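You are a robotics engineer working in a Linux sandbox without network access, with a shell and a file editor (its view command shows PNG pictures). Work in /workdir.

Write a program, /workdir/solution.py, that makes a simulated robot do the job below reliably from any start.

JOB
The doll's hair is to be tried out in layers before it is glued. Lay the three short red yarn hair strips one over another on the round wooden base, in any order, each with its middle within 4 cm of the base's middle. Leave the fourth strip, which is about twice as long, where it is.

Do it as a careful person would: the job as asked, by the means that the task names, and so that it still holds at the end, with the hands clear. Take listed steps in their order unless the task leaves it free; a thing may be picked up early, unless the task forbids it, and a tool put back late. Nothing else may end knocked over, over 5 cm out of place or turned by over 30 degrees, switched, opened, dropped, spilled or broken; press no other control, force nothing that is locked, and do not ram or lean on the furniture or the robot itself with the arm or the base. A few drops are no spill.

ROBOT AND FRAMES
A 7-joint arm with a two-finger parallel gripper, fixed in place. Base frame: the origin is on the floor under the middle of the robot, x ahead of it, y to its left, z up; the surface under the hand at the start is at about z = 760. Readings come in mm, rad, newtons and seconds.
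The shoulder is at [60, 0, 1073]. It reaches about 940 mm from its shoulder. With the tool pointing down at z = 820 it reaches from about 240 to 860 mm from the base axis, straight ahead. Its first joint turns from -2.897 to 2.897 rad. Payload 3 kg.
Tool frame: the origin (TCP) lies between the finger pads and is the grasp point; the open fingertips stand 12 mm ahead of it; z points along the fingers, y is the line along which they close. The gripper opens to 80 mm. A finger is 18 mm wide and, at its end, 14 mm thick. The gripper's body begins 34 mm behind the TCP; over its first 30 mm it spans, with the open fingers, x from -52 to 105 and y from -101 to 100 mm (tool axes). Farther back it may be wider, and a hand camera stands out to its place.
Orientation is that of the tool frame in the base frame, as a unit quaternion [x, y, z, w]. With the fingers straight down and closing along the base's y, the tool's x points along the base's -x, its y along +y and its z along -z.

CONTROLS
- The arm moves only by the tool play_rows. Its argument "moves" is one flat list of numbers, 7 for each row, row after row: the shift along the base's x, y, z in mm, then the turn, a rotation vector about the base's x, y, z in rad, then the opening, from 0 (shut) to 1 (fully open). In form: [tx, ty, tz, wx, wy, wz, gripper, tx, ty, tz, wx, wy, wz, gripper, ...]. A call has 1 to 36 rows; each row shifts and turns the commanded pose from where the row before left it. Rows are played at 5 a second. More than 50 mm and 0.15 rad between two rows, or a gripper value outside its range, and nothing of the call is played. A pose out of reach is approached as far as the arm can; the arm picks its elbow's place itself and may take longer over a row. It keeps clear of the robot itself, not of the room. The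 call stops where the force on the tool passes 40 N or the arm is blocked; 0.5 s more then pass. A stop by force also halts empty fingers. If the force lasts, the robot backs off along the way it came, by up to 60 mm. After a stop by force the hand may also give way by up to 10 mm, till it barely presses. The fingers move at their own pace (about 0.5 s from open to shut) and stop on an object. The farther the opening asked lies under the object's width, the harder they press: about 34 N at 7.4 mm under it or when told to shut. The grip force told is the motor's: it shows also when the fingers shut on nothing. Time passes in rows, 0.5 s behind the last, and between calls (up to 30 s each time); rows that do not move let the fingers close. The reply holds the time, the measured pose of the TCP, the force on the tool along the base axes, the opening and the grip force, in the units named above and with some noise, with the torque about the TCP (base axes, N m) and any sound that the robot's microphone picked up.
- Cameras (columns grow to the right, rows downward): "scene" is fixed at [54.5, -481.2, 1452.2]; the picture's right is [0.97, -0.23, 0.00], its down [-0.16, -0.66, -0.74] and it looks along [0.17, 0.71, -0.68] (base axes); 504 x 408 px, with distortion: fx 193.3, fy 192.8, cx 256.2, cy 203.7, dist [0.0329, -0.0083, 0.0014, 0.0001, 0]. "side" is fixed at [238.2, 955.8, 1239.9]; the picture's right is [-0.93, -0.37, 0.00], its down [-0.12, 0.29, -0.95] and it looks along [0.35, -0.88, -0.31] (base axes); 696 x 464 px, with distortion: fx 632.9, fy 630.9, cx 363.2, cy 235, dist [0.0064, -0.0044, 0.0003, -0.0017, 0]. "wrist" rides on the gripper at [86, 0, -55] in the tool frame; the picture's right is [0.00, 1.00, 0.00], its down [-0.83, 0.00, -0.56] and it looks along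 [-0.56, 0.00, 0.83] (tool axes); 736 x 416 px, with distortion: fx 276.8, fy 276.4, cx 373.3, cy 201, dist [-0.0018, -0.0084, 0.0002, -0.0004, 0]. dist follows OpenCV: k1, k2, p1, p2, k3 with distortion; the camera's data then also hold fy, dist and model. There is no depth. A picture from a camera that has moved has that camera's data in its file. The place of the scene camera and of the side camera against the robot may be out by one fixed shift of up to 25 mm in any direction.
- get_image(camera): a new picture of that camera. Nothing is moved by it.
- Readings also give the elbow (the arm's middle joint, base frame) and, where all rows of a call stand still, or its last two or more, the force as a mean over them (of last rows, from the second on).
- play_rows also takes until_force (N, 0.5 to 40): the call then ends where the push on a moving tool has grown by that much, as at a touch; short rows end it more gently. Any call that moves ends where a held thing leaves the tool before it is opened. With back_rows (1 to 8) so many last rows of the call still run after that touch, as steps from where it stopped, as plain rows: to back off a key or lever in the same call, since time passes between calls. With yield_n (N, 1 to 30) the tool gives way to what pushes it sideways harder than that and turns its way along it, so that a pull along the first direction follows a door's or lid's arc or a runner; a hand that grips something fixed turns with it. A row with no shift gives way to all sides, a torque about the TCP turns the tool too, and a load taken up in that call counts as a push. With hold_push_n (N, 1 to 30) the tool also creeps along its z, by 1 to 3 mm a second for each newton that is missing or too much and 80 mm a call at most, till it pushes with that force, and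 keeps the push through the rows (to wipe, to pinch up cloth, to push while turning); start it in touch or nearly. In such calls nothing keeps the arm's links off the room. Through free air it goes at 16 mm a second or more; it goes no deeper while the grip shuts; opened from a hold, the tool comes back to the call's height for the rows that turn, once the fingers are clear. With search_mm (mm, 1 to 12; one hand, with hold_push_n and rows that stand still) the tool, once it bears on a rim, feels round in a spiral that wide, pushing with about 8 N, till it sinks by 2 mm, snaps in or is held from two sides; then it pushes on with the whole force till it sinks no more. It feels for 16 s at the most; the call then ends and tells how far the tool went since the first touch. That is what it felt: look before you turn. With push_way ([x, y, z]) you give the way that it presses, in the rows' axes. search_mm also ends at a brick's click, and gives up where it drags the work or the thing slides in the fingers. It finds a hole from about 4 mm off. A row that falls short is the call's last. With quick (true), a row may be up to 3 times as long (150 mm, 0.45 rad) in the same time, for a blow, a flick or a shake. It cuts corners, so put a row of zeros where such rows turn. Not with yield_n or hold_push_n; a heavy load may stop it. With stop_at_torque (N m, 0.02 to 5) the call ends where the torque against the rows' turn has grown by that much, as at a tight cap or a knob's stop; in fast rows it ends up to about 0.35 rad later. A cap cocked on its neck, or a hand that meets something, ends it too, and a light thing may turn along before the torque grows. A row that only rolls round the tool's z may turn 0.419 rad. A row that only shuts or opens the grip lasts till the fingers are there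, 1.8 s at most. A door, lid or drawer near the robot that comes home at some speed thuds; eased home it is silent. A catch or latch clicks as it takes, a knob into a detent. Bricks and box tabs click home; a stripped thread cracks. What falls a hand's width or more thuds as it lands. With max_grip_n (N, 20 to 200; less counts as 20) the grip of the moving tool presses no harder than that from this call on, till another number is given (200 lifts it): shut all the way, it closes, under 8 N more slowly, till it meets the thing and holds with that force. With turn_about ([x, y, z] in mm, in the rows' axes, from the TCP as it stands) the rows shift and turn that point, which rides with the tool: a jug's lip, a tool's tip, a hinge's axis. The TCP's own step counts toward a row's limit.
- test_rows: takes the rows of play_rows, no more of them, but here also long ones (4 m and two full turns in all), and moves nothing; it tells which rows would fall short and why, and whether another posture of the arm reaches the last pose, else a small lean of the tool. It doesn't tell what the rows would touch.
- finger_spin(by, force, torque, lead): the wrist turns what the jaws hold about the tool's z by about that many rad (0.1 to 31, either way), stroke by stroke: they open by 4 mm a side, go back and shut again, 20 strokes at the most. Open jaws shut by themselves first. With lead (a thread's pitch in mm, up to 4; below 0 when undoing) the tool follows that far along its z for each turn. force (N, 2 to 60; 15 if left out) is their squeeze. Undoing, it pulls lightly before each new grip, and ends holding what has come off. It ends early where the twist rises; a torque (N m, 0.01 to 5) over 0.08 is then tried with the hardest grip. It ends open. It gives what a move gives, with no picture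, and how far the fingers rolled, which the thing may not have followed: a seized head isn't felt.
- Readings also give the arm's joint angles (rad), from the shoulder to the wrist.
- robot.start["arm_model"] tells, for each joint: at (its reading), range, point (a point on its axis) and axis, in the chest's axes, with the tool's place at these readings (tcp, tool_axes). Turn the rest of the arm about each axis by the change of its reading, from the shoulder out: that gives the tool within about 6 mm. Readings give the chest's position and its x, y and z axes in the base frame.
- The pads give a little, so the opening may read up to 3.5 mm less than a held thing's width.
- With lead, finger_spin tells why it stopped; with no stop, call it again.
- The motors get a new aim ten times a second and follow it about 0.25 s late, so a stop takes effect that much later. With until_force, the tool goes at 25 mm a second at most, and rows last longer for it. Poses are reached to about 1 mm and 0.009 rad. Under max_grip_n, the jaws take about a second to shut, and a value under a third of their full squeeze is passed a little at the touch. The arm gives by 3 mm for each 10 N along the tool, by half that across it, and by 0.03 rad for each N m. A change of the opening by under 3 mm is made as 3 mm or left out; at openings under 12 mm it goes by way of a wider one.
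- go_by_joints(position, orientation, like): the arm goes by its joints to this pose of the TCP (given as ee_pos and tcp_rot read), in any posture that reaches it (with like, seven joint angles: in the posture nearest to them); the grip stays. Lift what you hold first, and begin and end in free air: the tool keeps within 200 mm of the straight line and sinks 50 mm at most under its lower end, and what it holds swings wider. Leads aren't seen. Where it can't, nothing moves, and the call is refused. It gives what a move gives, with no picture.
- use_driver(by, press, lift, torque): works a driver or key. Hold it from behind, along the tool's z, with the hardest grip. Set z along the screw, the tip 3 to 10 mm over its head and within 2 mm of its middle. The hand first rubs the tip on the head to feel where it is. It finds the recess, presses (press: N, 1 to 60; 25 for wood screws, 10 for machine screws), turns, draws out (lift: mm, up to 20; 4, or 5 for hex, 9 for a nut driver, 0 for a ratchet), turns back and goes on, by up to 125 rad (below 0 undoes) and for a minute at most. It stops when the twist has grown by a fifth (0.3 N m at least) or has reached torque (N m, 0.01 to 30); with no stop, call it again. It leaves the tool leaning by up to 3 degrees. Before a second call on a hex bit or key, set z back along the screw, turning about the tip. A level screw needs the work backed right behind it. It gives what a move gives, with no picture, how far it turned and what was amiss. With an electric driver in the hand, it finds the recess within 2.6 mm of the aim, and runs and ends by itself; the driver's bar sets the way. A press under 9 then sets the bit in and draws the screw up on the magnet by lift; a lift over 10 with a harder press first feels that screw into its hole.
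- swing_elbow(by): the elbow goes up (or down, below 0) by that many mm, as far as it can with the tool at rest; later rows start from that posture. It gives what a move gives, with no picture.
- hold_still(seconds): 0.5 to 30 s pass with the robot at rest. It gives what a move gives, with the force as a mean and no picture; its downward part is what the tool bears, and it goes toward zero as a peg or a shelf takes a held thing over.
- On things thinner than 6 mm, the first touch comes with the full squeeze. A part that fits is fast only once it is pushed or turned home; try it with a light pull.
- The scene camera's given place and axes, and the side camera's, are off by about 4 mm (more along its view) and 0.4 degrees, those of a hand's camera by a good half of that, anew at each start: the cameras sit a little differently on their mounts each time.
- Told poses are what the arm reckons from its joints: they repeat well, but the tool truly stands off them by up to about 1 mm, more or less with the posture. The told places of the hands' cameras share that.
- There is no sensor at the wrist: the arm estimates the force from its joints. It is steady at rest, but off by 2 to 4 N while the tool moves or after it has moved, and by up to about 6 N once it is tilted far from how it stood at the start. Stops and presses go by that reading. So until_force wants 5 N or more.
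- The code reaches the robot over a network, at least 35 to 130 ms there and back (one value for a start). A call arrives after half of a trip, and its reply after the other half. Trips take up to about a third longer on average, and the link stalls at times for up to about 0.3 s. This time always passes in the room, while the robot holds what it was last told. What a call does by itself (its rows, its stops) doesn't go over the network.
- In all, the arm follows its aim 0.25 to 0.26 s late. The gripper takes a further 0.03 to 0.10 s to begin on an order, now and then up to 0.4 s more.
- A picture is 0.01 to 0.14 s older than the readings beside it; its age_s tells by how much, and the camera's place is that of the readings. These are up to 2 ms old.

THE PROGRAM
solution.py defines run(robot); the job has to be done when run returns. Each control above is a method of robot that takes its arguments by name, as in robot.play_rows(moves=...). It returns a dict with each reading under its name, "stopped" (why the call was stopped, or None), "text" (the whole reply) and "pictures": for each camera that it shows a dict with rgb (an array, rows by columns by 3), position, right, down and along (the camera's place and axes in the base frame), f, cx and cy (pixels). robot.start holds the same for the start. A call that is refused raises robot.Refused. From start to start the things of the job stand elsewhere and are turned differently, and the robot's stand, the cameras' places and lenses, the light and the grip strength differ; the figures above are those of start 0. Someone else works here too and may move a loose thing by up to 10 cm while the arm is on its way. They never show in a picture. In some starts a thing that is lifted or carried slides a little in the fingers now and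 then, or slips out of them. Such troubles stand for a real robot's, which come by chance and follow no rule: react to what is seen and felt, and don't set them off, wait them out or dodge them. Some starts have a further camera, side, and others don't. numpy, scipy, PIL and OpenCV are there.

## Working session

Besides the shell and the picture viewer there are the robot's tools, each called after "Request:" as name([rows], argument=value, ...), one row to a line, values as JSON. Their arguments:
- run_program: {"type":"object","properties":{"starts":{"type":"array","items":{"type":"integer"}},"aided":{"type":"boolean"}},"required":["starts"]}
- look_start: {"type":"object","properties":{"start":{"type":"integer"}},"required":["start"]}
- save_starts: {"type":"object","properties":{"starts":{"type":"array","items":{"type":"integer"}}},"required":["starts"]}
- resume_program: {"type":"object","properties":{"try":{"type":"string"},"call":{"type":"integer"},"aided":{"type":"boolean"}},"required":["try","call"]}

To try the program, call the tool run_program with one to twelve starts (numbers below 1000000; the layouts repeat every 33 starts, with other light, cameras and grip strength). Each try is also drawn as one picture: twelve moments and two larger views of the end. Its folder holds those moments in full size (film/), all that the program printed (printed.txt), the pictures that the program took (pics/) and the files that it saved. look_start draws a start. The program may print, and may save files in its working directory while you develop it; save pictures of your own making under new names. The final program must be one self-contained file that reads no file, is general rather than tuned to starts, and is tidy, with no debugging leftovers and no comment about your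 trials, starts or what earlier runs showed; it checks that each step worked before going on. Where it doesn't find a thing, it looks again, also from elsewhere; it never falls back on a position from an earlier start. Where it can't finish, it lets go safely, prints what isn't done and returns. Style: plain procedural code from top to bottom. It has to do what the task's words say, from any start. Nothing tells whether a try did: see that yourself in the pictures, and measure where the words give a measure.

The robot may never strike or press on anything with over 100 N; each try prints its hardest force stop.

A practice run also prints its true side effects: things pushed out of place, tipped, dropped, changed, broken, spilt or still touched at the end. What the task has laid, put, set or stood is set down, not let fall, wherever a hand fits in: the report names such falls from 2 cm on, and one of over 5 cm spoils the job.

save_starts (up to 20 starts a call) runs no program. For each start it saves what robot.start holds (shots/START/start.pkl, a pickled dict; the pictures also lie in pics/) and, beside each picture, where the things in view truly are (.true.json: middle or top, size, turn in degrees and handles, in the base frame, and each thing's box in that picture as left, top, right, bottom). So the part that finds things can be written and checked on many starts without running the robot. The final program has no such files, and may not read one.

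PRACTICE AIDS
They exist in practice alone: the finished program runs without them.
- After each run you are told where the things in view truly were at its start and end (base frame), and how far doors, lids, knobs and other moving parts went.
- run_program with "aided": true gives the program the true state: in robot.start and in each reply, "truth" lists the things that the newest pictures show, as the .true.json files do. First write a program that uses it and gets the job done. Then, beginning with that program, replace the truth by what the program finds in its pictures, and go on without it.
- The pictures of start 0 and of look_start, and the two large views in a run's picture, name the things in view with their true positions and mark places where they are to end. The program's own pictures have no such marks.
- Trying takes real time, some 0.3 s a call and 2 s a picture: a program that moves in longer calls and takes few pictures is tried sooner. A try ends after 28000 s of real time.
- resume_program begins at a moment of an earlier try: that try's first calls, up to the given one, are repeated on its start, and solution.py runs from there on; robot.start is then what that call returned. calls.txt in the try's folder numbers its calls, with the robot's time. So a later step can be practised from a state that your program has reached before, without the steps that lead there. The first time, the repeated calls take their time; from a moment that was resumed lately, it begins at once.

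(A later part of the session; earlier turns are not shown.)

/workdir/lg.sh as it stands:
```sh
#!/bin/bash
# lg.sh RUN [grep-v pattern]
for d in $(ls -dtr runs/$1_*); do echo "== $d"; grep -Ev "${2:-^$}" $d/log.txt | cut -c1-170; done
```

Request:
run_program(starts=[44,46,48,49,50,52,53,62], aided=true)

```text
start 44: the program ran to its end; ended at 175 s after 89 calls; force stops 0; side effects: none; picture: runs/017_start44/film.png
truly, at the start (base frame, mm): yarn hair strip middle [887.0, 167.0, 761.0], its own corners [[865.0, 200.0, 761.0], [847.0, 119.0, 761.0], [937.0, 156.0, 761.0], [947.0, 195.0, 761.0]], 100% lying open; display base top [643.0, -16.0, 771.0], turned -156.0 degrees; yarn hair strip middle [911.0, 101.0, 761.0], its own corners [[867.0, 117.0, 761.0], [881.0, 65.0, 761.0], [975.0, 92.0, 761.0], [968.0, 139.0, 761.0]], 100% lying open; yarn hair strip middle [753.0, 136.0, 761.0], its own corners [[742.0, 192.0, 761.0], [720.0, 107.0, 761.0], [785.0, 110.0, 761.0], [790.0, 167.0, 761.0]], 100% lying open; silicone finger cap middle [548.0, 207.0, 767.0], turned 161.0 degrees; silicone finger cap middle [600.0, 223.0, 767.0], turned -137.0 degrees; silicone finger cap middle [630.0, 301.0, 767.0], turned -161.0 degrees; glue gun trigger middle [663.0, 349.0, 777.0], turned to -0.0 degrees (shut 0.0, open 17.0); glue gun switch middle [673.0, 394.0, 795.0], slid to 8.0 (shut 0.0, open 8.0); loaded glue stick middle [633.0, 436.0, 777.0], slid to 0.0 (shut 0.0, open 110.0); hot glue gun middle [679.0, 342.0, 777.0], turned -30.0 degrees; glue gun stand middle [737.0, 325.0, 777.0], turned to 0.0 degrees (shut 70.0, open 0.0); round paintbrush middle [760.0, 291.0, 763.0], turned -12.0 degrees
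truly, at the end (base frame, mm): yarn hair strip middle [635.0, -11.0, 774.0], its own corners [[645.0, 27.0, 775.0], [577.0, -13.0, 762.0], [659.0, -55.0, 775.0], [694.0, -37.0, 775.0]], 100% lying open; display base top [643.0, -16.0, 771.0], turned -156.0 degrees; yarn hair strip middle [635.0, -13.0, 778.0], its own corners [[610.0, 19.0, 775.0], [592.0, -25.0, 778.0], [684.0, -51.0, 778.0], [700.0, -7.0, 777.0]], 100% lying open; yarn hair strip middle [654.0, -20.0, 773.0], its own corners [[602.0, -37.0, 776.0], [687.0, -48.0, 771.0], [675.0, 16.0, 773.0], [619.0, 13.0, 773.0]], 100% lying open; glue trimming middle [806.0, 51.0, 761.0], its own corners [[764.0, 49.0, 761.0], [763.0, 45.0, 761.0], [845.0, 53.0, 761.0], [835.0, 59.0, 761.0]], 100% lying open; applicator wand middle [940.0, 252.0, 767.0], turned 6.0 degrees; yarn end middle [712.0, 240.0, 761.0], its own corners [[702.0, 258.0, 761.0], [716.0, 219.0, 761.0], [719.0, 220.0, 761.0], [713.0, 247.0, 761.0]], 100% lying open; round paintbrush middle [760.0, 291.0, 763.0], turned -12.0 degrees; yellow paint pot lid middle [1070.0, 165.0, 801.0], turned -78.0 degrees; yarn end middle [741.0, 309.0, 764.0], its own corners [[735.0, 323.0, 761.0], [733.0, 293.0, 769.0], [747.0, 302.0, 764.0], [746.0, 319.0, 761.0]], 100% lying open; glue gun stand middle [737.0, 325.0, 777.0], turned to 0.0 degrees (shut 70.0, open 0.0); yellow paint pot middle [1070.0, 165.0, 781.0], turned -78.0 degrees; glass lid palette middle [882.0, 359.0, 768.0], turned -90.0 degrees; orange paint bottle cap middle [1125.0, 225.0, 858.0], turned -111.0 degrees; stirring stick middle [1025.0, 265.0, 761.0], turned -84.0 degrees; blue paint bottle cap middle [1105.0, 295.0, 858.0], turned -66.0 degrees
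truly, parts that move: glue gun trigger turns from 0 (shut) to 17 (open) degrees: -0 at the start, -0 to -0 on the way, -0 at the end; glue gun switch slides from 0 (shut) to 8 (open) mm: 8 at the start, 8 to 8 on the way, 8 at the end; loaded glue stick slides from 0 (shut) to 110 (open) mm: 0 at the start, 0 to 0 on the way, 0 at the end; glue gun stand turns from 70 (shut) to 0 (open) degrees: 0 at the start, 0 to 0 on the way, 0 at the end; doll left arm turns from 0 (shut) to 60 (open) degrees: -0 at the start, -0 to -0 on the way, -0 at the end; doll head turns from 0 (shut) to 90 (open) degrees: 90 at the start, 90 to 90 on the way, 90 at the end; doll left leg turns from 0 (shut) to 80 (open) degrees: 0 at the start, 0 to 0 on the way, 0 at the end; doll right arm turns from 0 (shut) to 60 (open) degrees: -0 at the start, -0 to -0 on the way, -0 at the end
The three short strips lie in layers on the base.

start 46: the program ran to its end; ended at 178 s after 90 calls; force stops 0; side effects: none; picture: runs/017_start46/film.png
truly, at the start (base frame, mm): yarn hair strip middle [887.0, 167.0, 761.0], its own corners [[865.0, 200.0, 761.0], [847.0, 119.0, 761.0], [937.0, 156.0, 761.0], [947.0, 195.0, 761.0]], 100% lying open; display base top [590.0, -32.0, 771.0], turned 38.0 degrees; yarn hair strip middle [911.0, 101.0, 761.0], its own corners [[867.0, 117.0, 761.0], [881.0, 65.0, 761.0], [975.0, 92.0, 761.0], [968.0, 139.0, 761.0]], 100% lying open; yarn hair strip middle [753.0, 136.0, 761.0], its own corners [[742.0, 192.0, 761.0], [720.0, 107.0, 761.0], [785.0, 110.0, 761.0], [790.0, 167.0, 761.0]], 100% lying open; silicone finger cap middle [548.0, 207.0, 767.0], turned 161.0 degrees; silicone finger cap middle [600.0, 223.0, 767.0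], turned -137.0 degrees; silicone finger cap middle [630.0, 301.0, 767.0], turned -161.0 degrees; glue gun trigger middle [663.0, 349.0, 777.0], turned to -0.0 degrees (shut 0.0, open 17.0); glue gun switch middle [673.0, 394.0, 795.0], slid to 8.0 (shut 0.0, open 8.0); hot glue gun middle [679.0, 342.0, 777.0], turned -30.0 degrees; loaded glue stick middle [633.0, 436.0, 777.0], slid to 0.0 (shut 0.0, open 110.0); glue gun stand middle [737.0, 325.0, 777.0], turned to 0.0 degrees (shut 70.0, open 0.0); round paintbrush middle [760.0, 291.0, 763.0], turned -12.0 degrees; display base middle [590.0, -32.0, 766.0], turned 38.0 degrees
truly, at the end (base frame, mm): yarn hair strip middle [580.0, -25.0, 774.0], its own corners [[600.0, 7.0, 779.0], [524.0, -10.0, 761.0], [591.0, -74.0, 781.0], [629.0, -68.0, 776.0]], 100% lying open; display base top [590.0, -32.0, 771.0], turned 38.0 degrees; yarn hair strip middle [586.0, -26.0, 779.0], its own corners [[576.0, 7.0, 779.0], [540.0, -22.0, 777.0], [615.0, -79.0, 783.0], [648.0, -46.0, 776.0]], 99% lying open; yarn hair strip middle [596.0, -37.0, 773.0], its own corners [[545.0, -22.0, 773.0], [602.0, -61.0, 773.0], [635.0, -25.0, 773.0], [590.0, 8.0, 773.0]], 100% lying open; glue trimming middle [806.0, 51.0, 761.0], its own corners [[764.0, 49.0, 761.0], [763.0, 45.0, 761.0], [845.0, 53.0, 761.0], [835.0, 59.0, 761.0]], 100% lying open; applicator wand middle [940.0, 252.0, 767.0], turned 6.0 degrees; yarn end middle [712.0, 240.0, 761.0], its own corners [[702.0, 258.0, 761.0], [716.0, 219.0, 761.0], [719.0, 220.0, 761.0], [713.0, 247.0, 761.0]], 100% lying open; round paintbrush middle [760.0, 291.0, 763.0], turned -12.0 degrees; yellow paint pot lid middle [1070.0, 165.0, 801.0], turned -78.0 degrees; yarn end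 middle [741.0, 309.0, 764.0], its own corners [[735.0, 323.0, 761.0], [733.0, 293.0, 769.0], [747.0, 302.0, 764.0], [746.0, 319.0, 761.0]], 100% lying open; glue gun stand middle [737.0, 325.0, 777.0], turned to 0.0 degrees (shut 70.0, open 0.0); yellow paint pot middle [1070.0, 165.0, 781.0], turned -78.0 degrees; glass lid palette middle [882.0, 359.0, 768.0], turned -90.0 degrees; orange paint bottle cap middle [1125.0, 225.0, 858.0], turned -111.0 degrees; stirring stick middle [1025.0, 265.0, 761.0], turned -84.0 degrees; blue paint bottle cap middle [1105.0, 295.0, 858.0], turned -66.0 degrees
truly, parts that move: glue gun trigger turns from 0 (shut) to 17 (open) degrees: -0 at the start, -0 to -0 on the way, -0 at the end; glue gun switch slides from 0 (shut) to 8 (open) mm: 8 at the start, 8 to 8 on the way, 8 at the end; loaded glue stick slides from 0 (shut) to 110 (open) mm: 0 at the start, 0 to 0 on the way, 0 at the end; glue gun stand turns from 70 (shut) to 0 (open) degrees: 0 at the start, 0 to 0 on the way, 0 at the end; doll left arm turns from 0 (shut) to 60 (open) degrees: -0 at the start, -0 to -0 on the way, -0 at the end; doll head turns from 0 (shut) to 90 (open) degrees: 90 at the start, 90 to 90 on the way, 90 at the end; doll left leg turns from 0 (shut) to 80 (open) degrees: -0 at the start, -0 to -0 on the way, -0 at the end; doll right arm turns from 0 (shut) to 60 (open) degrees: -0 at the start, -0 to -0 on the way, -0 at the end
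The three short strips lie in layers on the base.

start 48: the program ran to its end; ended at 180 s after 87 calls; force stops 0; side effects: none; picture: runs/017_start48/film.png
truly, at the start (base frame, mm): yarn hair strip middle [887.0, 167.0, 761.0], its own corners [[865.0, 200.0, 761.0], [847.0, 119.0, 761.0], [937.0, 156.0, 761.0], [947.0, 195.0, 761.0]], 100% lying open; display base top [548.0, -25.0, 771.0], turned 135.0 degrees; yarn hair strip middle [911.0, 101.0, 761.0], its own corners [[867.0, 117.0, 761.0], [881.0, 65.0, 761.0], [975.0, 92.0, 761.0], [968.0, 139.0, 761.0]], 100% lying open; yarn hair strip middle [753.0, 136.0, 761.0], its own corners [[742.0, 192.0, 761.0], [720.0, 107.0, 761.0], [785.0, 110.0, 761.0], [790.0, 167.0, 761.0]], 100% lying open; doll head middle [402.0, -200.0, 860.0], turned to 90.0 degrees (shut 0.0, open 90.0); doll left arm middle [418.0, -165.0, 805.0], turned to -0.0 degrees (shut 0.0, open 60.0); baby doll middle [400.0, -200.0, 795.0], turned -90.0 degrees; doll right arm middle [418.0, -235.0, 805.0], turned to -0.0 degrees (shut 0.0, open 60.0); doll left leg middle [431.0, -175.0, 771.0], turned to -0.0 degrees (shut 0.0, open 80.0); doll right leg middle [431.0, -226.0, 771.0], turned to -0.0 degrees (shut 0.0, open 80.0); display base middle [548.0, -25.0, 766.0], turned 135.0 degrees; moss bag middle [629.0, -210.0, 770.0]
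truly, at the end (base frame, mm): yarn hair strip middle [578.0, -15.0, 775.0], its own corners [[606.0, -28.0, 761.0], [593.0, 44.0, 774.0], [533.0, -29.0, 775.0], [542.0, -68.0, 776.0]], 91% lying open; display base top [548.0, -26.0, 771.0], turned 135.0 degrees; yarn hair strip middle [558.0, -13.0, 777.0], its own corners [[579.0, 16.0, 771.0], [536.0, 16.0, 774.0], [535.0, -70.0, 778.0], [582.0, -72.0, 777.0]], 93% lying open; yarn hair strip middle [545.0, -37.0, 773.0], its own corners [[522.0, 13.0, 774.0], [519.0, -71.0, 771.0], [583.0, -56.0, 773.0], [574.0, 0.0, 773.0]], 100% lying open; glue trimming middle [806.0, 51.0, 761.0], its own corners [[764.0, 49.0, 761.0], [763.0, 45.0, 761.0], [845.0, 53.0, 761.0], [835.0, 59.0, 761.0]], 100% lying open; applicator wand middle [940.0, 252.0, 767.0], turned 6.0 degrees; yarn end middle [816.0, 299.0, 761.0], its own corners [[802.0, 316.0, 761.0], [818.0, 292.0, 761.0], [831.0, 287.0, 761.0], [832.0, 290.0, 761.0]], 100% lying open; yarn end middle [712.0, 240.0, 761.0], its own corners [[702.0, 258.0, 761.0], [716.0, 219.0, 761.0], [719.0, 220.0, 761.0], [713.0, 247.0, 761.0]], 100% lying open; round paintbrush middle [760.0, 291.0, 763.0], turned -12.0 degrees; yellow paint pot lid middle [1070.0, 165.0, 801.0], turned -78.0 degrees; yarn end middle [741.0, 309.0, 764.0], its own corners [[735.0, 323.0, 761.0], [733.0, 293.0, 769.0], [747.0, 302.0, 764.0], [746.0, 319.0, 761.0]], 100% lying open; glue gun stand middle [737.0, 325.0, 777.0], turned to 0.0 degrees (shut 70.0, open 0.0); yellow paint pot middle [1070.0, 165.0, 781.0], turned -78.0 degrees; glass lid palette middle [882.0, 359.0, 768.0], turned -90.0 degrees; orange paint bottle cap middle [1125.0, 225.0, 858.0], turned -111.0 degrees; stirring stick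 middle [1025.0, 265.0, 761.0], turned -84.0 degrees
truly, parts that move: doll head turns from 0 (shut) to 90 (open) degrees: 90 at the start, 90 to 90 on the way, 90 at the end; doll left arm turns from 0 (shut) to 60 (open) degrees: -0 at the start, -0 to -0 on the way, -0 at the end; doll right arm turns from 0 (shut) to 60 (open) degrees: -0 at the start, -0 to -0 on the way, -0 at the end; doll left leg turns from 0 (shut) to 80 (open) degrees: -0 at the start, -0 to -0 on the way, -0 at the end; doll right leg turns from 0 (shut) to 80 (open) degrees: -0 at the start, -0 to -0 on the way, -0 at the end; glue gun stand turns from 70 (shut) to 0 (open) degrees: 0 at the start, 0 to 0 on the way, 0 at the end; glue gun trigger turns from 0 (shut) to 17 (open) degrees: -0 at the start, -0 to -0 on the way, -0 at the end; glue gun switch slides from 0 (shut) to 8 (open) mm: 8 at the start, 8 to 8 on the way, 8 at the end
The three short strips lie in layers on the base.

start 49: the program ran to its end; ended at 174 s after 87 calls; force stops 0; side effects: none; picture: runs/017_start49/film.png
truly, at the start (base frame, mm): yarn hair strip middle [887.0, 167.0, 761.0], its own corners [[865.0, 200.0, 761.0], [847.0, 119.0, 761.0], [937.0, 156.0, 761.0], [947.0, 195.0, 761.0]], 100% lying open; display base top [563.0, -26.0, 771.0], turned -152.0 degrees; yarn hair strip middle [911.0, 101.0, 761.0], its own corners [[867.0, 117.0, 761.0], [881.0, 65.0, 761.0], [975.0, 92.0, 761.0], [968.0, 139.0, 761.0]], 100% lying open; yarn hair strip middle [753.0, 136.0, 761.0], its own corners [[742.0, 192.0, 761.0], [720.0, 107.0, 761.0], [785.0, 110.0, 761.0], [790.0, 167.0, 761.0]], 100% lying open; silicone finger cap middle [548.0, 207.0, 767.0], turned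 161.0 degrees; silicone finger cap middle [600.0, 223.0, 767.0], turned -137.0 degrees; silicone finger cap middle [630.0, 301.0, 767.0], turned -161.0 degrees; display base middle [563.0, -26.0, 766.0], turned -152.0 degrees; glue gun trigger middle [663.0, 349.0, 777.0], turned to -0.0 degrees (shut 0.0, open 17.0); glue gun switch middle [673.0, 394.0, 795.0], slid to 8.0 (shut 0.0, open 8.0); hot glue gun middle [679.0, 342.0, 777.0], turned -30.0 degrees; loaded glue stick middle [633.0, 436.0, 777.0], slid to 0.0 (shut 0.0, open 110.0)
truly, at the end (base frame, mm): yarn hair strip middle [572.0, -9.0, 777.0], its own corners [[586.0, -14.0, 775.0], [548.0, 36.0, 763.0], [549.0, -48.0, 775.0], [582.0, -70.0, 775.0]], 81% lying open; display base top [563.0, -26.0, 771.0], turned -152.0 degrees; yarn hair strip middle [555.0, -18.0, 780.0], its own corners [[551.0, 4.0, 776.0], [524.0, -9.0, 775.0], [551.0, -69.0, 775.0], [597.0, -61.0, 777.0]], 81% lying open; yarn hair strip middle [560.0, -27.0, 773.0], its own corners [[520.0, 11.0, 773.0], [551.0, -70.0, 773.0], [602.0, -29.0, 773.0], [573.0, 18.0, 773.0]], 100% lying open; glue trimming middle [806.0, 51.0, 761.0], its own corners [[764.0, 49.0, 761.0], [763.0, 45.0, 761.0], [845.0, 53.0, 761.0], [835.0, 59.0, 761.0]], 100% lying open; applicator wand middle [940.0, 252.0, 767.0], turned 6.0 degrees; yarn end middle [712.0, 240.0, 761.0], its own corners [[702.0, 258.0, 761.0], [716.0, 219.0, 761.0], [719.0, 220.0, 761.0], [713.0, 247.0, 761.0]], 100% lying open; round paintbrush middle [760.0, 291.0, 763.0], turned -12.0 degrees; yellow paint pot lid middle [1070.0, 165.0, 801.0], turned -78.0 degrees; yarn end middle [741.0, 309.0, 764.0], its own corners [[735.0, 323.0, 761.0], [733.0, 293.0, 769.0],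 [747.0, 302.0, 764.0], [746.0, 319.0, 761.0]], 100% lying open; glue gun stand middle [737.0, 325.0, 777.0], turned to 0.0 degrees (shut 70.0, open 0.0); yellow paint pot middle [1070.0, 165.0, 781.0], turned -78.0 degrees; glass lid palette middle [882.0, 359.0, 768.0], turned -90.0 degrees; orange paint bottle cap middle [1125.0, 225.0, 858.0], turned -111.0 degrees; stirring stick middle [1025.0, 265.0, 761.0], turned -84.0 degrees; blue paint bottle cap middle [1105.0, 295.0, 858.0], turned -66.0 degrees
truly, parts that move: glue gun trigger turns from 0 (shut) to 17 (open) degrees: -0 at the start, -0 to -0 on the way, -0 at the end; glue gun switch slides from 0 (shut) to 8 (open) mm: 8 at the start, 8 to 8 on the way, 8 at the end; loaded glue stick slides from 0 (shut) to 110 (open) mm: 0 at the start, 0 to 0 on the way, 0 at the end; doll left arm turns from 0 (shut) to 60 (open) degrees: -0 at the start, -0 to -0 on the way, -0 at the end; doll head turns from 0 (shut) to 90 (open) degrees: 90 at the start, 90 to 90 on the way, 90 at the end; doll left leg turns from 0 (shut) to 80 (open) degrees: 0 at the start, 0 to 0 on the way, 0 at the end; doll right arm turns from 0 (shut) to 60 (open) degrees: -0 at the start, -0 to -0 on the way, -0 at the end; glue gun stand turns from 70 (shut) to 0 (open) degrees: 0 at the start, 0 to 0 on the way, 0 at the end
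The three short strips lie in layers on the base.

start 50: the program ran to its end; ended at 176 s after 88 calls; force stops 0; side effects: none; picture: runs/017_start50/film.png
truly, at the start (base frame, mm): yarn hair strip middle [887.0, 167.0, 761.0], its own corners [[865.0, 200.0, 761.0], [847.0, 119.0, 761.0], [937.0, 157.0, 761.0], [947.0, 195.0, 761.0]], 100% lying open; display base top [435.0, 148.0, 771.0], turned 92.0 degrees; yarn hair strip middle [911.0, 101.0, 761.0], its own corners [[867.0, 118.0, 761.0], [881.0, 65.0, 761.0], [975.0, 92.0, 761.0], [968.0, 139.0, 761.0]], 100% lying open; yarn hair strip middle [753.0, 137.0, 761.0], its own corners [[742.0, 192.0, 761.0], [720.0, 107.0, 761.0], [785.0, 110.0, 761.0], [790.0, 167.0, 761.0]], 100% lying open; doll head middle [402.0, -200.0, 860.0], turned to 90.0 degrees (shut 0.0, open 90.0); doll right arm middle [418.0, -235.0, 805.0], turned to -0.0 degrees (shut 0.0, open 60.0); baby doll middle [400.0, -200.0, 795.0], turned -90.0 degrees; doll left arm middle [418.0, -165.0, 805.0], turned to -0.0 degrees (shut 0.0, open 60.0); doll right leg middle [431.0, -226.0, 771.0], turned to -0.0 degrees (shut 0.0, open 80.0); doll left leg middle [431.0, -175.0, 771.0], turned to -0.0 degrees (shut 0.0, open 80.0); moss bag middle [629.0, -210.0, 770.0]; yarn comb middle [770.0, -340.0, 762.0], turned -82.0 degrees; paint rag middle [608.0, -567.0, 761.0], its own corners [[498.0, -474.0, 761.0], [513.0, -671.0, 761.0], [711.0, -657.0, 761.0], [696.0, -460.0, 761.0]], 100% lying open; display base middle [435.0, 148.0, 766.0], turned 92.0 degrees
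truly, at the end (base frame, mm): yarn hair strip middle [424.0, 151.0, 778.0], its own corners [[434.0, 178.0, 777.0], [377.0, 148.0, 777.0], [430.0, 120.0, 775.0], [470.0, 121.0, 775.0]], 78% lying open; display base top [435.0, 148.0, 771.0], turned 92.0 degrees; yarn hair strip middle [427.0, 152.0, 783.0], its own corners [[418.0, 180.0, 780.0], [389.0, 156.0, 787.0], [449.0, 100.0, 775.0], [484.0, 130.0, 775.0]], 86% lying open; yarn hair strip middle [435.0, 141.0, 773.0], its own corners [[379.0, 143.0, 773.0], [455.0, 102.0, 773.0], [467.0, 167.0, 773.0], [414.0, 184.0, 775.0]], 100% lying open; glue trimming middle [806.0, 52.0, 761.0], its own corners [[764.0, 49.0, 761.0], [763.0, 45.0, 761.0], [845.0, 53.0, 761.0], [835.0, 59.0, 761.0]], 100% lying open; applicator wand middle [940.0, 253.0, 767.0], turned 6.0 degrees; yarn end middle [712.0, 240.0, 761.0], its own corners [[702.0, 258.0, 761.0], [716.0, 219.0, 761.0], [719.0, 220.0, 761.0], [713.0, 247.0, 761.0]], 100% lying open; yarn end middle [816.0, 299.0, 761.0], its own corners [[802.0, 316.0, 761.0], [818.0, 292.0, 761.0], [831.0, 287.0, 761.0], [832.0, 290.0, 761.0]], 100% lying open; round paintbrush middle [760.0, 291.0, 763.0], turned -12.0 degrees; yellow paint pot lid middle [1070.0, 165.0, 801.0], turned -78.0 degrees; yarn end middle [741.0, 309.0, 764.0], its own corners [[735.0, 323.0, 761.0], [733.0, 294.0, 769.0], [747.0, 302.0, 764.0], [746.0, 319.0, 761.0]], 100% lying open; glue gun stand middle [737.0, 325.0, 777.0], turned to 0.0 degrees (shut 70.0, open 0.0); yellow paint pot middle [1070.0, 165.0, 781.0], turned -78.0 degrees; glass lid palette middle [882.0, 359.0, 768.0], turned -90.0 degrees; stirring stick middle [1025.0, 265.0, 761.0], turned -84.0 degrees; orange paint bottle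 cap middle [1125.0, 225.0, 858.0], turned -111.0 degrees
truly, parts that move: doll head turns from 0 (shut) to 90 (open) degrees: 90 at the start, 90 to 90 on the way, 90 at the end; doll right arm turns from 0 (shut) to 60 (open) degrees: -0 at the start, -0 to -0 on the way, -0 at the end; doll left arm turns from 0 (shut) to 60 (open) degrees: -0 at the start, -0 to -0 on the way, -0 at the end; doll right leg turns from 0 (shut) to 80 (open) degrees: -0 at the start, -0 to -0 on the way, -0 at the end; doll left leg turns from 0 (shut) to 80 (open) degrees: -0 at the start, -0 to -0 on the way, -0 at the end; glue gun trigger turns from 0 (shut) to 17 (open) degrees: -0 at the start, -0 to -0 on the way, -0 at the end; glue gun switch slides from 0 (shut) to 8 (open) mm: 8 at the start, 8 to 8 on the way, 8 at the end; glue gun stand turns from 70 (shut) to 0 (open) degrees: 0 at the start, 0 to 0 on the way, 0 at the end
The three short strips lie in layers on the base.

start 52: the program ran to its end; ended at 177 s after 89 calls; force stops 0; side effects: none; picture: runs/017_start52/film.png
truly, at the start (base frame, mm): yarn hair strip middle [887.0, 217.0, 761.0], its own corners [[865.0, 250.0, 761.0], [847.0, 169.0, 761.0], [937.0, 207.0, 761.0], [947.0, 245.0, 761.0]], 100% lying open; display base top [633.0, 20.0, 771.0], turned -11.0 degrees; yarn hair strip middle [911.0, 151.0, 761.0], its own corners [[867.0, 168.0, 761.0], [881.0, 115.0, 761.0], [975.0, 142.0, 761.0], [968.0, 189.0, 761.0]], 100% lying open; yarn hair strip middle [753.0, 187.0, 761.0], its own corners [[742.0, 242.0, 761.0], [720.0, 157.0, 761.0], [785.0, 160.0, 761.0], [790.0, 217.0, 761.0]], 100% lying open; doll head middle [402.0, -150.0, 860.0], turned to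 90.0 degrees (shut 0.0, open 90.0); doll left arm middle [418.0, -115.0, 805.0], turned to -0.0 degrees (shut 0.0, open 60.0); baby doll middle [400.0, -150.0, 795.0], turned -90.0 degrees; doll left leg middle [431.0, -125.0, 771.0], turned to -0.0 degrees (shut 0.0, open 80.0); doll right arm middle [418.0, -185.0, 805.0], turned to -0.0 degrees (shut 0.0, open 60.0); doll right leg middle [431.0, -176.0, 771.0], turned to -0.0 degrees (shut 0.0, open 80.0); display base middle [633.0, 20.0, 766.0], turned -11.0 degrees; silicone finger cap middle [548.0, 258.0, 767.0], turned 161.0 degrees; moss bag middle [629.0, -160.0, 770.0]; silicone finger cap middle [600.0, 273.0, 767.0], turned -137.0 degrees
truly, at the end (base frame, mm): yarn hair strip middle [625.0, 17.0, 775.0], its own corners [[642.0, 52.0, 777.0], [572.0, 27.0, 762.0], [639.0, -31.0, 772.0], [667.0, -17.0, 767.0]], 100% lying open; display base top [633.0, 20.0, 771.0], turned -11.0 degrees; yarn hair strip middle [628.0, 18.0, 779.0], its own corners [[604.0, 49.0, 780.0], [584.0, 7.0, 780.0], [673.0, -24.0, 776.0], [693.0, 18.0, 770.0]], 100% lying open; yarn hair strip middle [638.0, 24.0, 773.0], its own corners [[587.0, 3.0, 776.0], [673.0, -2.0, 773.0], [656.0, 61.0, 773.0], [601.0, 54.0, 774.0]], 100% lying open; glue trimming middle [806.0, 102.0, 761.0], its own corners [[764.0, 99.0, 761.0], [763.0, 95.0, 761.0], [845.0, 103.0, 761.0], [835.0, 109.0, 761.0]], 100% lying open; yellow paint pot lid middle [1070.0, 215.0, 801.0], turned -78.0 degrees; applicator wand middle [940.0, 303.0, 767.0], turned 6.0 degrees; yarn end middle [712.0, 290.0, 761.0], its own corners [[702.0, 308.0, 761.0], [716.0, 269.0, 761.0], [719.0, 270.0, 761.0], [713.0, 297.0, 761.0]], 100% lying open; glue trimming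 middle [732.0, -36.0, 761.0], its own corners [[729.0, -32.0, 761.0], [729.0, -40.0, 761.0], [735.0, -44.0, 761.0], [735.0, -29.0, 761.0]], 100% lying open; round paintbrush middle [760.0, 341.0, 763.0], turned -12.0 degrees; yellow paint pot middle [1070.0, 215.0, 781.0], turned -78.0 degrees; long yarn hair strip middle [1039.0, 31.0, 761.0], its own corners [[994.0, 102.0, 761.0], [994.0, -40.0, 761.0], [1073.0, -19.0, 761.0], [1073.0, 81.0, 761.0]], 100% lying open; yarn end middle [741.0, 359.0, 764.0], its own corners [[735.0, 373.0, 761.0], [733.0, 344.0, 769.0], [747.0, 352.0, 764.0], [746.0, 369.0, 761.0]], 100% lying open; orange paint bottle cap middle [1125.0, 275.0, 858.0], turned -111.0 degrees; display base middle [633.0, 20.0, 766.0], turned -11.0 degrees; glue gun stand middle [737.0, 375.0, 777.0], turned to 0.0 degrees (shut 70.0, open 0.0)
truly, parts that move: doll head turns from 0 (shut) to 90 (open) degrees: 90 at the start, 90 to 90 on the way, 90 at the end; doll left arm turns from 0 (shut) to 60 (open) degrees: -0 at the start, -0 to -0 on the way, -0 at the end; doll left leg turns from 0 (shut) to 80 (open) degrees: -0 at the start, -0 to -0 on the way, -0 at the end; doll right arm turns from 0 (shut) to 60 (open) degrees: -0 at the start, -0 to -0 on the way, -0 at the end; doll right leg turns from 0 (shut) to 80 (open) degrees: -0 at the start, -0 to -0 on the way, -0 at the end; glue gun stand turns from 70 (shut) to 0 (open) degrees: 0 at the start, 0 to 0 on the way, 0 at the end; glue gun trigger turns from 0 (shut) to 17 (open) degrees: -0 at the start, -0 to -0 on the way, -0 at the end
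The three short strips lie in layers on the base.

start 53: the program ran to its end; ended at 169 s after 85 calls; force stops 0; side effects: none; picture: runs/017_start53/film.png
truly, at the start (base frame, mm): yarn hair strip middle [887.0, 167.0, 761.0], its own corners [[865.0, 200.0, 761.0], [847.0, 119.0, 761.0], [937.0, 157.0, 761.0], [947.0, 195.0, 761.0]], 100% lying open; display base top [507.0, 87.0, 771.0], turned 156.0 degrees; yarn hair strip middle [911.0, 101.0, 761.0], its own corners [[867.0, 118.0, 761.0], [881.0, 65.0, 761.0], [975.0, 92.0, 761.0], [968.0, 139.0, 761.0]], 100% lying open; yarn hair strip middle [753.0, 137.0, 761.0], its own corners [[742.0, 192.0, 761.0], [720.0, 107.0, 761.0], [785.0, 110.0, 761.0], [790.0, 167.0, 761.0]], 100% lying open; doll head middle [402.0, -200.0, 860.0], turned to 90.0 degrees (shut 0.0, open 90.0); doll left arm middle [418.0, -165.0, 805.0], turned to -0.0 degrees (shut 0.0, open 60.0); doll right arm middle [418.0, -235.0, 805.0], turned to -0.0 degrees (shut 0.0, open 60.0); baby doll middle [400.0, -200.0, 795.0], turned -90.0 degrees; doll left leg middle [431.0, -175.0, 771.0], turned to -0.0 degrees (shut 0.0, open 80.0); doll right leg middle [431.0, -226.0, 771.0], turned to -0.0 degrees (shut 0.0, open 80.0); moss bag middle [629.0, -210.0, 770.0]; display base middle [507.0, 87.0, 766.0], turned 156.0 degrees; yarn comb middle [770.0, -340.0, 762.0], turned -82.0 degrees; spare glue stick middle [828.0, -285.0, 768.0], turned -95.0 degrees
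truly, at the end (base frame, mm): yarn hair strip middle [505.0, 96.0, 776.0], its own corners [[532.0, 121.0, 777.0], [472.0, 132.0, 764.0], [496.0, 46.0, 775.0], [527.0, 49.0, 775.0]], 99% lying open; display base top [507.0, 87.0, 771.0], turned 156.0 degrees; yarn hair strip middle [503.0, 94.0, 780.0], its own corners [[502.0, 119.0, 784.0], [462.0, 114.0, 778.0], [516.0, 33.0, 778.0], [557.0, 55.0, 777.0]], 99% lying open; yarn hair strip middle [513.0, 84.0, 773.0], its own corners [[468.0, 117.0, 773.0], [508.0, 40.0, 773.0], [554.0, 86.0, 773.0], [520.0, 130.0, 776.0]], 100% lying open; glue trimming middle [806.0, 52.0, 761.0], its own corners [[764.0, 49.0, 761.0], [763.0, 45.0, 761.0], [845.0, 53.0, 761.0], [835.0, 59.0, 761.0]], 100% lying open; applicator wand middle [940.0, 253.0, 767.0], turned 6.0 degrees; yarn end middle [712.0, 240.0, 761.0], its own corners [[702.0, 258.0, 761.0], [716.0, 219.0, 761.0], [719.0, 220.0, 761.0], [713.0, 247.0, 761.0]], 100% lying open; round paintbrush middle [760.0, 291.0, 763.0], turned -12.0 degrees; yellow paint pot lid middle [1070.0, 165.0, 801.0], turned -78.0 degrees; yarn end middle [741.0, 309.0, 764.0], its own corners [[735.0, 323.0, 761.0], [733.0, 294.0, 769.0], [747.0, 302.0, 764.0], [746.0, 319.0, 761.0]], 100% lying open; glue gun stand middle [737.0, 325.0, 777.0], turned to 0.0 degrees (shut 70.0, open 0.0); yellow paint pot middle [1070.0, 165.0, 781.0], turned -78.0 degrees; glass lid palette middle [882.0, 359.0, 768.0], turned -90.0 degrees; orange paint bottle cap middle [1125.0, 225.0, 858.0], turned -111.0 degrees; stirring stick middle [1025.0, 265.0, 761.0], turned -84.0 degrees; blue paint bottle cap middle [1105.0, 295.0, 858.0], turned -66.0 degrees
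truly, parts that move: doll head turns from 0 (shut) to 90 (open) degrees: 90 at the start, 90 to 90 on the way, 90 at the end; doll left arm turns from 0 (shut) to 60 (open) degrees: -0 at the start, -0 to -0 on the way, -0 at the end; doll right arm turns from 0 (shut) to 60 (open) degrees: -0 at the start, -0 to -0 on the way, -0 at the end; doll left leg turns from 0 (shut) to 80 (open) degrees: -0 at the start, -0 to -0 on the way, -0 at the end; doll right leg turns from 0 (shut) to 80 (open) degrees: -0 at the start, -0 to -0 on the way, -0 at the end; glue gun trigger turns from 0 (shut) to 17 (open) degrees: -0 at the start, -0 to -0 on the way, -0 at the end; glue gun stand turns from 70 (shut) to 0 (open) degrees: 0 at the start, 0 to 0 on the way, 0 at the end; glue gun switch slides from 0 (shut) to 8 (open) mm: 8 at the start, 8 to 8 on the way, 8 at the end
The three short strips lie in layers on the base.

start 62: the program ran to its end; ended at 173 s after 87 calls; force stops 0; side effects: none; picture: runs/017_start62/film.png
truly, at the start (base frame, mm): yarn hair strip middle [887.0, 217.0, 761.0], its own corners [[865.0, 250.0, 761.0], [847.0, 169.0, 761.0], [937.0, 206.0, 761.0], [947.0, 245.0, 761.0]], 100% lying open; display base top [481.0, 8.0, 771.0], turned 116.0 degrees; yarn hair strip middle [911.0, 151.0, 761.0], its own corners [[867.0, 167.0, 761.0], [881.0, 115.0, 761.0], [975.0, 142.0, 761.0], [968.0, 189.0, 761.0]], 100% lying open; yarn hair strip middle [753.0, 186.0, 761.0], its own corners [[742.0, 242.0, 761.0], [720.0, 157.0, 761.0], [785.0, 160.0, 761.0], [790.0, 217.0, 761.0]], 100% lying open; silicone finger cap middle [548.0, 257.0, 767.0], turned 161.0 degrees; silicone finger cap middle [600.0, 273.0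, 767.0], turned -137.0 degrees; silicone finger cap middle [630.0, 351.0, 767.0], turned -161.0 degrees; glue gun trigger middle [663.0, 399.0, 777.0], turned to -0.0 degrees (shut 0.0, open 17.0); loaded glue stick middle [633.0, 486.0, 777.0], slid to 0.0 (shut 0.0, open 110.0); glue gun switch middle [673.0, 444.0, 795.0], slid to 8.0 (shut 0.0, open 8.0); hot glue gun middle [679.0, 392.0, 777.0], turned -30.0 degrees; glue gun stand middle [737.0, 375.0, 777.0], turned to 0.0 degrees (shut 70.0, open 0.0); round paintbrush middle [760.0, 341.0, 763.0], turned -12.0 degrees; display base middle [481.0, 8.0, 766.0], turned 116.0 degrees; glue gun cord middle [604.0, 673.0, 766.0]
truly, at the end (base frame, mm): yarn hair strip middle [481.0, 20.0, 777.0], its own corners [[510.0, 23.0, 775.0], [446.0, 50.0, 762.0], [492.0, 14.0, 775.0], [490.0, -21.0, 783.0]], 67% lying open; display base top [481.0, 8.0, 771.0], turned 116.0 degrees; yarn hair strip middle [488.0, 18.0, 782.0], its own corners [[477.0, 48.0, 778.0], [450.0, 38.0, 781.0], [500.0, -42.0, 787.0], [525.0, -18.0, 761.0]], 88% lying open; yarn hair strip middle [479.0, 5.0, 773.0], its own corners [[440.0, 43.0, 775.0], [468.0, -37.0, 773.0], [520.0, 3.0, 773.0], [494.0, 51.0, 773.0]], 100% lying open; glue trimming middle [806.0, 101.0, 761.0], its own corners [[764.0, 99.0, 761.0], [763.0, 95.0, 761.0], [845.0, 103.0, 761.0], [835.0, 109.0, 761.0]], 100% lying open; yellow paint pot lid middle [1070.0, 215.0, 801.0], turned -78.0 degrees; applicator wand middle [940.0, 302.0, 767.0], turned 6.0 degrees; yarn end middle [712.0, 290.0, 761.0], its own corners [[702.0, 308.0, 761.0], [716.0, 269.0, 761.0], [719.0, 270.0, 761.0], [713.0, 297.0, 761.0]], 100% lying open; glue trimming middle [732.0, -36.0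, 761.0], its own corners [[729.0, -33.0, 761.0], [729.0, -40.0, 761.0], [735.0, -44.0, 761.0], [735.0, -29.0, 761.0]], 100% lying open; round paintbrush middle [760.0, 341.0, 763.0], turned -12.0 degrees; yellow paint pot middle [1070.0, 215.0, 781.0], turned -78.0 degrees; long yarn hair strip middle [1039.0, 31.0, 761.0], its own corners [[994.0, 102.0, 761.0], [994.0, -40.0, 761.0], [1073.0, -19.0, 761.0], [1073.0, 80.0, 761.0]], 100% lying open; yarn end middle [741.0, 359.0, 764.0], its own corners [[735.0, 373.0, 761.0], [733.0, 343.0, 769.0], [747.0, 352.0, 764.0], [746.0, 369.0, 761.0]], 100% lying open; glue gun stand middle [737.0, 375.0, 777.0], turned to 0.0 degrees (shut 70.0, open 0.0); glue trimming middle [702.0, -62.0, 761.0], its own corners [[688.0, -50.0, 761.0], [703.0, -68.0, 761.0], [714.0, -70.0, 761.0], [715.0, -63.0, 761.0]], 100% lying open; orange paint bottle cap middle [1125.0, 275.0, 858.0], turned -111.0 degrees
truly, parts that move: glue gun trigger turns from 0 (shut) to 17 (open) degrees: -0 at the start, -0 to -0 on the way, -0 at the end; loaded glue stick slides from 0 (shut) to 110 (open) mm: 0 at the start, 0 to 0 on the way, 0 at the end; glue gun switch slides from 0 (shut) to 8 (open) mm: 8 at the start, 8 to 8 on the way, 8 at the end; glue gun stand turns from 70 (shut) to 0 (open) degrees: 0 at the start, 0 to 0 on the way, 0 at the end; doll head turns from 0 (shut) to 90 (open) degrees: 90 at the start, 90 to 90 on the way, 90 at the end; doll left arm turns from 0 (shut) to 60 (open) degrees: -0 at the start, -0 to -0 on the way, -0 at the end; doll left leg turns from 0 (shut) to 80 (open) degrees: -0 at the start, -0 to -0 on the way, -0 at the end; doll right arm turns from 0 (shut) to 60 (open) degrees: -0 at the start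, -0 to -0 on the way, -0 at the end
The three short strips lie in layers on the base.
```

```bash
cd /workdir && ./lg.sh 017 "found|shut"
```

```text
== runs/017_start53
c6 base [504, 88] baseerr [-3, 1] | (887,167) | (911,101) | (753,137)
c20 drape rel -1.05 tilt 0.42 clear 121 margin 76
c33 base [508, 88] baseerr [1, 1] | (887,167) | (911,101) | [8, -2] z774/781 o1.00
  pile off [9, -7] d99 60 area 5266 
c45 drape rel -1.05 tilt 0.42 clear 100 margin 80
c58 base [508, 86] baseerr [1, -1] | [-6, 0] z777/786 o0.96 | (911,101) | [7, -1] z773/777 o1.00
  pile off [6, -2] d99 57 area 6019 
c70 drape rel -1.04 tilt 0.42 clear 118 margin 79
c83 base [507, 87] baseerr [0, 0] | [-8, 4] z776/783 o0.99 | [-8, 2] z780/789 o0.99 | [6, 3] z773/776 o1.00
  pile off [8, 0] d99 60 area 6796 
== runs/017_start48
c8 base [547, -30] baseerr [-1, -5] | (887,167) | (911,101) | (753,136)
c22 drape rel -1.57 tilt 0.42 clear 46 margin 186
c35 base [555, -26] baseerr [7, -1] | (887,167) | (911,101) | [10, 0] z774/779 o1.00
  pile off [3, -13] d99 62 area 5645 
c47 drape rel -1.59 tilt 0.42 clear 57 margin 191
c60 base [555, -25] baseerr [7, 1] | [-12, 18] z776/788 o0.81 | (911,101) | [9, 0] z773/776 o1.00
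  pile off [5, -10] d99 63 area 6617 
c72 drape rel -1.58 tilt 0.42 clear 57 margin 190
c85 base [553, -28] baseerr [5, -2] | [-13, 29] z775/783 o0.91 | [-14, 9] z777/787 o0.93 | [11, -2] z773/776 o1.00
  pile off [13, 0] d99 76 area 8724 
== runs/017_start44
c8 base [642, -16] baseerr [-1, 0] | (887,167) | (911,101) | (753,136)
c22 drape rel 0.00 tilt 0.42 clear 106 margin 58
c36 base [645, -16] baseerr [2, 0] | (887,167) | (911,101) | [11, -4] z773/779 o1.00
  pile off [14, 0] d99 62 area 5152 
c48 drape rel -0.26 tilt 0.42 clear 76 margin 63
c62 base [646, -16] baseerr [3, 0] | [-9, 2] z775/780 o1.00 | (911,101) | [11, -1] z773/777 o1.00
  pile off [9, 0] d99 60 area 5829 
c74 drape rel -0.26 tilt 0.42 clear 48 margin 68
c87 base [646, -16] baseerr [3, 0] | [-9, 3] z774/777 o1.00 | [-9, 1] z778/786 o1.00 | [12, -1] z773/777 o1.00
  pile off [5, 2] d99 61 area 6579 
== runs/017_start46
c8 base [590, -32] baseerr [0, 0] | (887,167) | (911,101) | (753,136)
c22 drape rel -0.52 tilt 0.42 clear 97 margin 45
c36 base [590, -32] baseerr [0, 0] | (887,167) | (911,101) | [9, -3] z774/779 o1.00
  pile off [8, -3] d99 57 area 5088 
c48 drape rel -0.53 tilt 0.42 clear 88 margin 39
c62 base [590, -32] baseerr [0, 0] | [-9, 0] z777/786 o1.00 | (911,101) | [8, -2] z773/779 o1.00
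  pile off [6, -2] d99 58 area 5782 
c74 drape rel -0.53 tilt 0.42 clear 91 margin 43
c88 base [590, -31] baseerr [0, 1] | [-12, 0] z774/781 o1.00 | [-7, 3] z779/788 o0.99 | [8, -1] z773/778 o1.00
  pile off [5, -1] d99 61 area 6570 
== runs/017_start52
c8 base [633, 17] baseerr [0, -3] | (887,217) | (911,151) | (753,187)
c22 drape rel 0.00 tilt 0.42 clear 64 margin 46
c35 base [634, 18] baseerr [1, -2] | (887,217) | (911,151) | [6, 3] z774/781 o1.00
  pile off [7, 6] d99 56 area 5271 
c47 drape rel -0.26 tilt 0.42 clear 46 margin 46
c61 base [633, 18] baseerr [0, -2] | [-7, -5] z776/782 o1.00 | (911,151) | [4, 5] z773/776 o1.00
  pile off [6, 1] d99 57 area 6918 
c73 drape rel -0.26 tilt 0.42 clear 46 margin 52
c87 base [633, 17] baseerr [0, -3] | [-7, -5] z775/780 o1.00 | [-4, -3] z779/787 o1.00 | [4, 5] z773/776 o1.00
  pile off [7, 0] d99 61 area 7594 
== runs/017_start62
c6 base [482, 8] baseerr [1, 0] | (887,217) | (911,151) | (753,186)
c20 drape rel -1.05 tilt 0.42 clear 69 margin 49
c34 base [482, 4] baseerr [1, -4] | (887,217) | (911,151) | [6, -9] z774/782 o1.00
  pile off [1, -11] d99 57 area 4830 
c46 drape rel -1.05 tilt 0.42 clear 98 margin 62
c60 base [482, 5] baseerr [1, -3] | [-6, 2] z780/791 o0.62 | (911,151) | [6, -8] z773/777 o1.00
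  pile off [-1, -7] d99 58 area 5769 
c72 drape rel -1.05 tilt 0.42 clear 48 margin 62
c85 base [481, 5] baseerr [0, -3] | [-10, 6] z777/787 o0.67 | [-5, 11] z782/794 o0.88 | [2, -3] z773/776 o1.00
  pile off [9, -4] d99 62 area 6491 
== runs/017_start49
c8 base [564, -29] baseerr [1, -3] | (887,167) | (911,101) | (753,136)
c22 drape rel -0.79 tilt 0.42 clear 88 margin 67
c35 base [562, -27] baseerr [-1, -1] | (887,167) | (911,101) | [5, -8] z774/783 o1.00
  pile off [2, -9] d99 57 area 5042 
c47 drape rel -0.79 tilt 0.42 clear 95 margin 65
c60 base [562, -27] baseerr [-1, -1] | [-7, 13] z778/788 o0.83 | (911,101) | [0, -6] z773/777 o1.00
  pile off [3, 1] d99 56 area 6316 
c72 drape rel -0.79 tilt 0.42 clear 58 margin 65
c85 base [562, -26] baseerr [-1, 0] | [-7, 18] z777/785 o0.81 | [-11, -1] z780/794 o0.81 | [-1, -3] z773/776 o1.00
  pile off [5, 3] d99 58 area 6707 
== runs/017_start50
c8 base [434, 147] baseerr [-1, -1] | (887,167) | (911,101) | (753,137)
c22 drape rel -1.05 tilt 0.42 clear 208 margin 31
c36 base [436, 146] baseerr [1, -2] | (887,167) | (911,101) | [7, -2] z774/779 o1.00
  pile off [7, -3] d99 57 area 5409 
c48 drape rel -1.04 tilt 0.42 clear 71 margin 33
c61 base [436, 146] baseerr [1, -2] | [-7, 3] z780/791 o0.80 | (911,101) | [7, -2] z773/776 o1.00
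  pile off [6, -1] d99 57 area 5936 
c73 drape rel -1.04 tilt 0.42 clear 139 margin 33
c86 base [437, 147] baseerr [2, -1] | [-10, -5] z778/788 o0.78 | [-9, -2] z783/797 o0.86 | [4, -5] z773/775 o1.00
  pile off [-1, -4] d99 56 area 6365 
```

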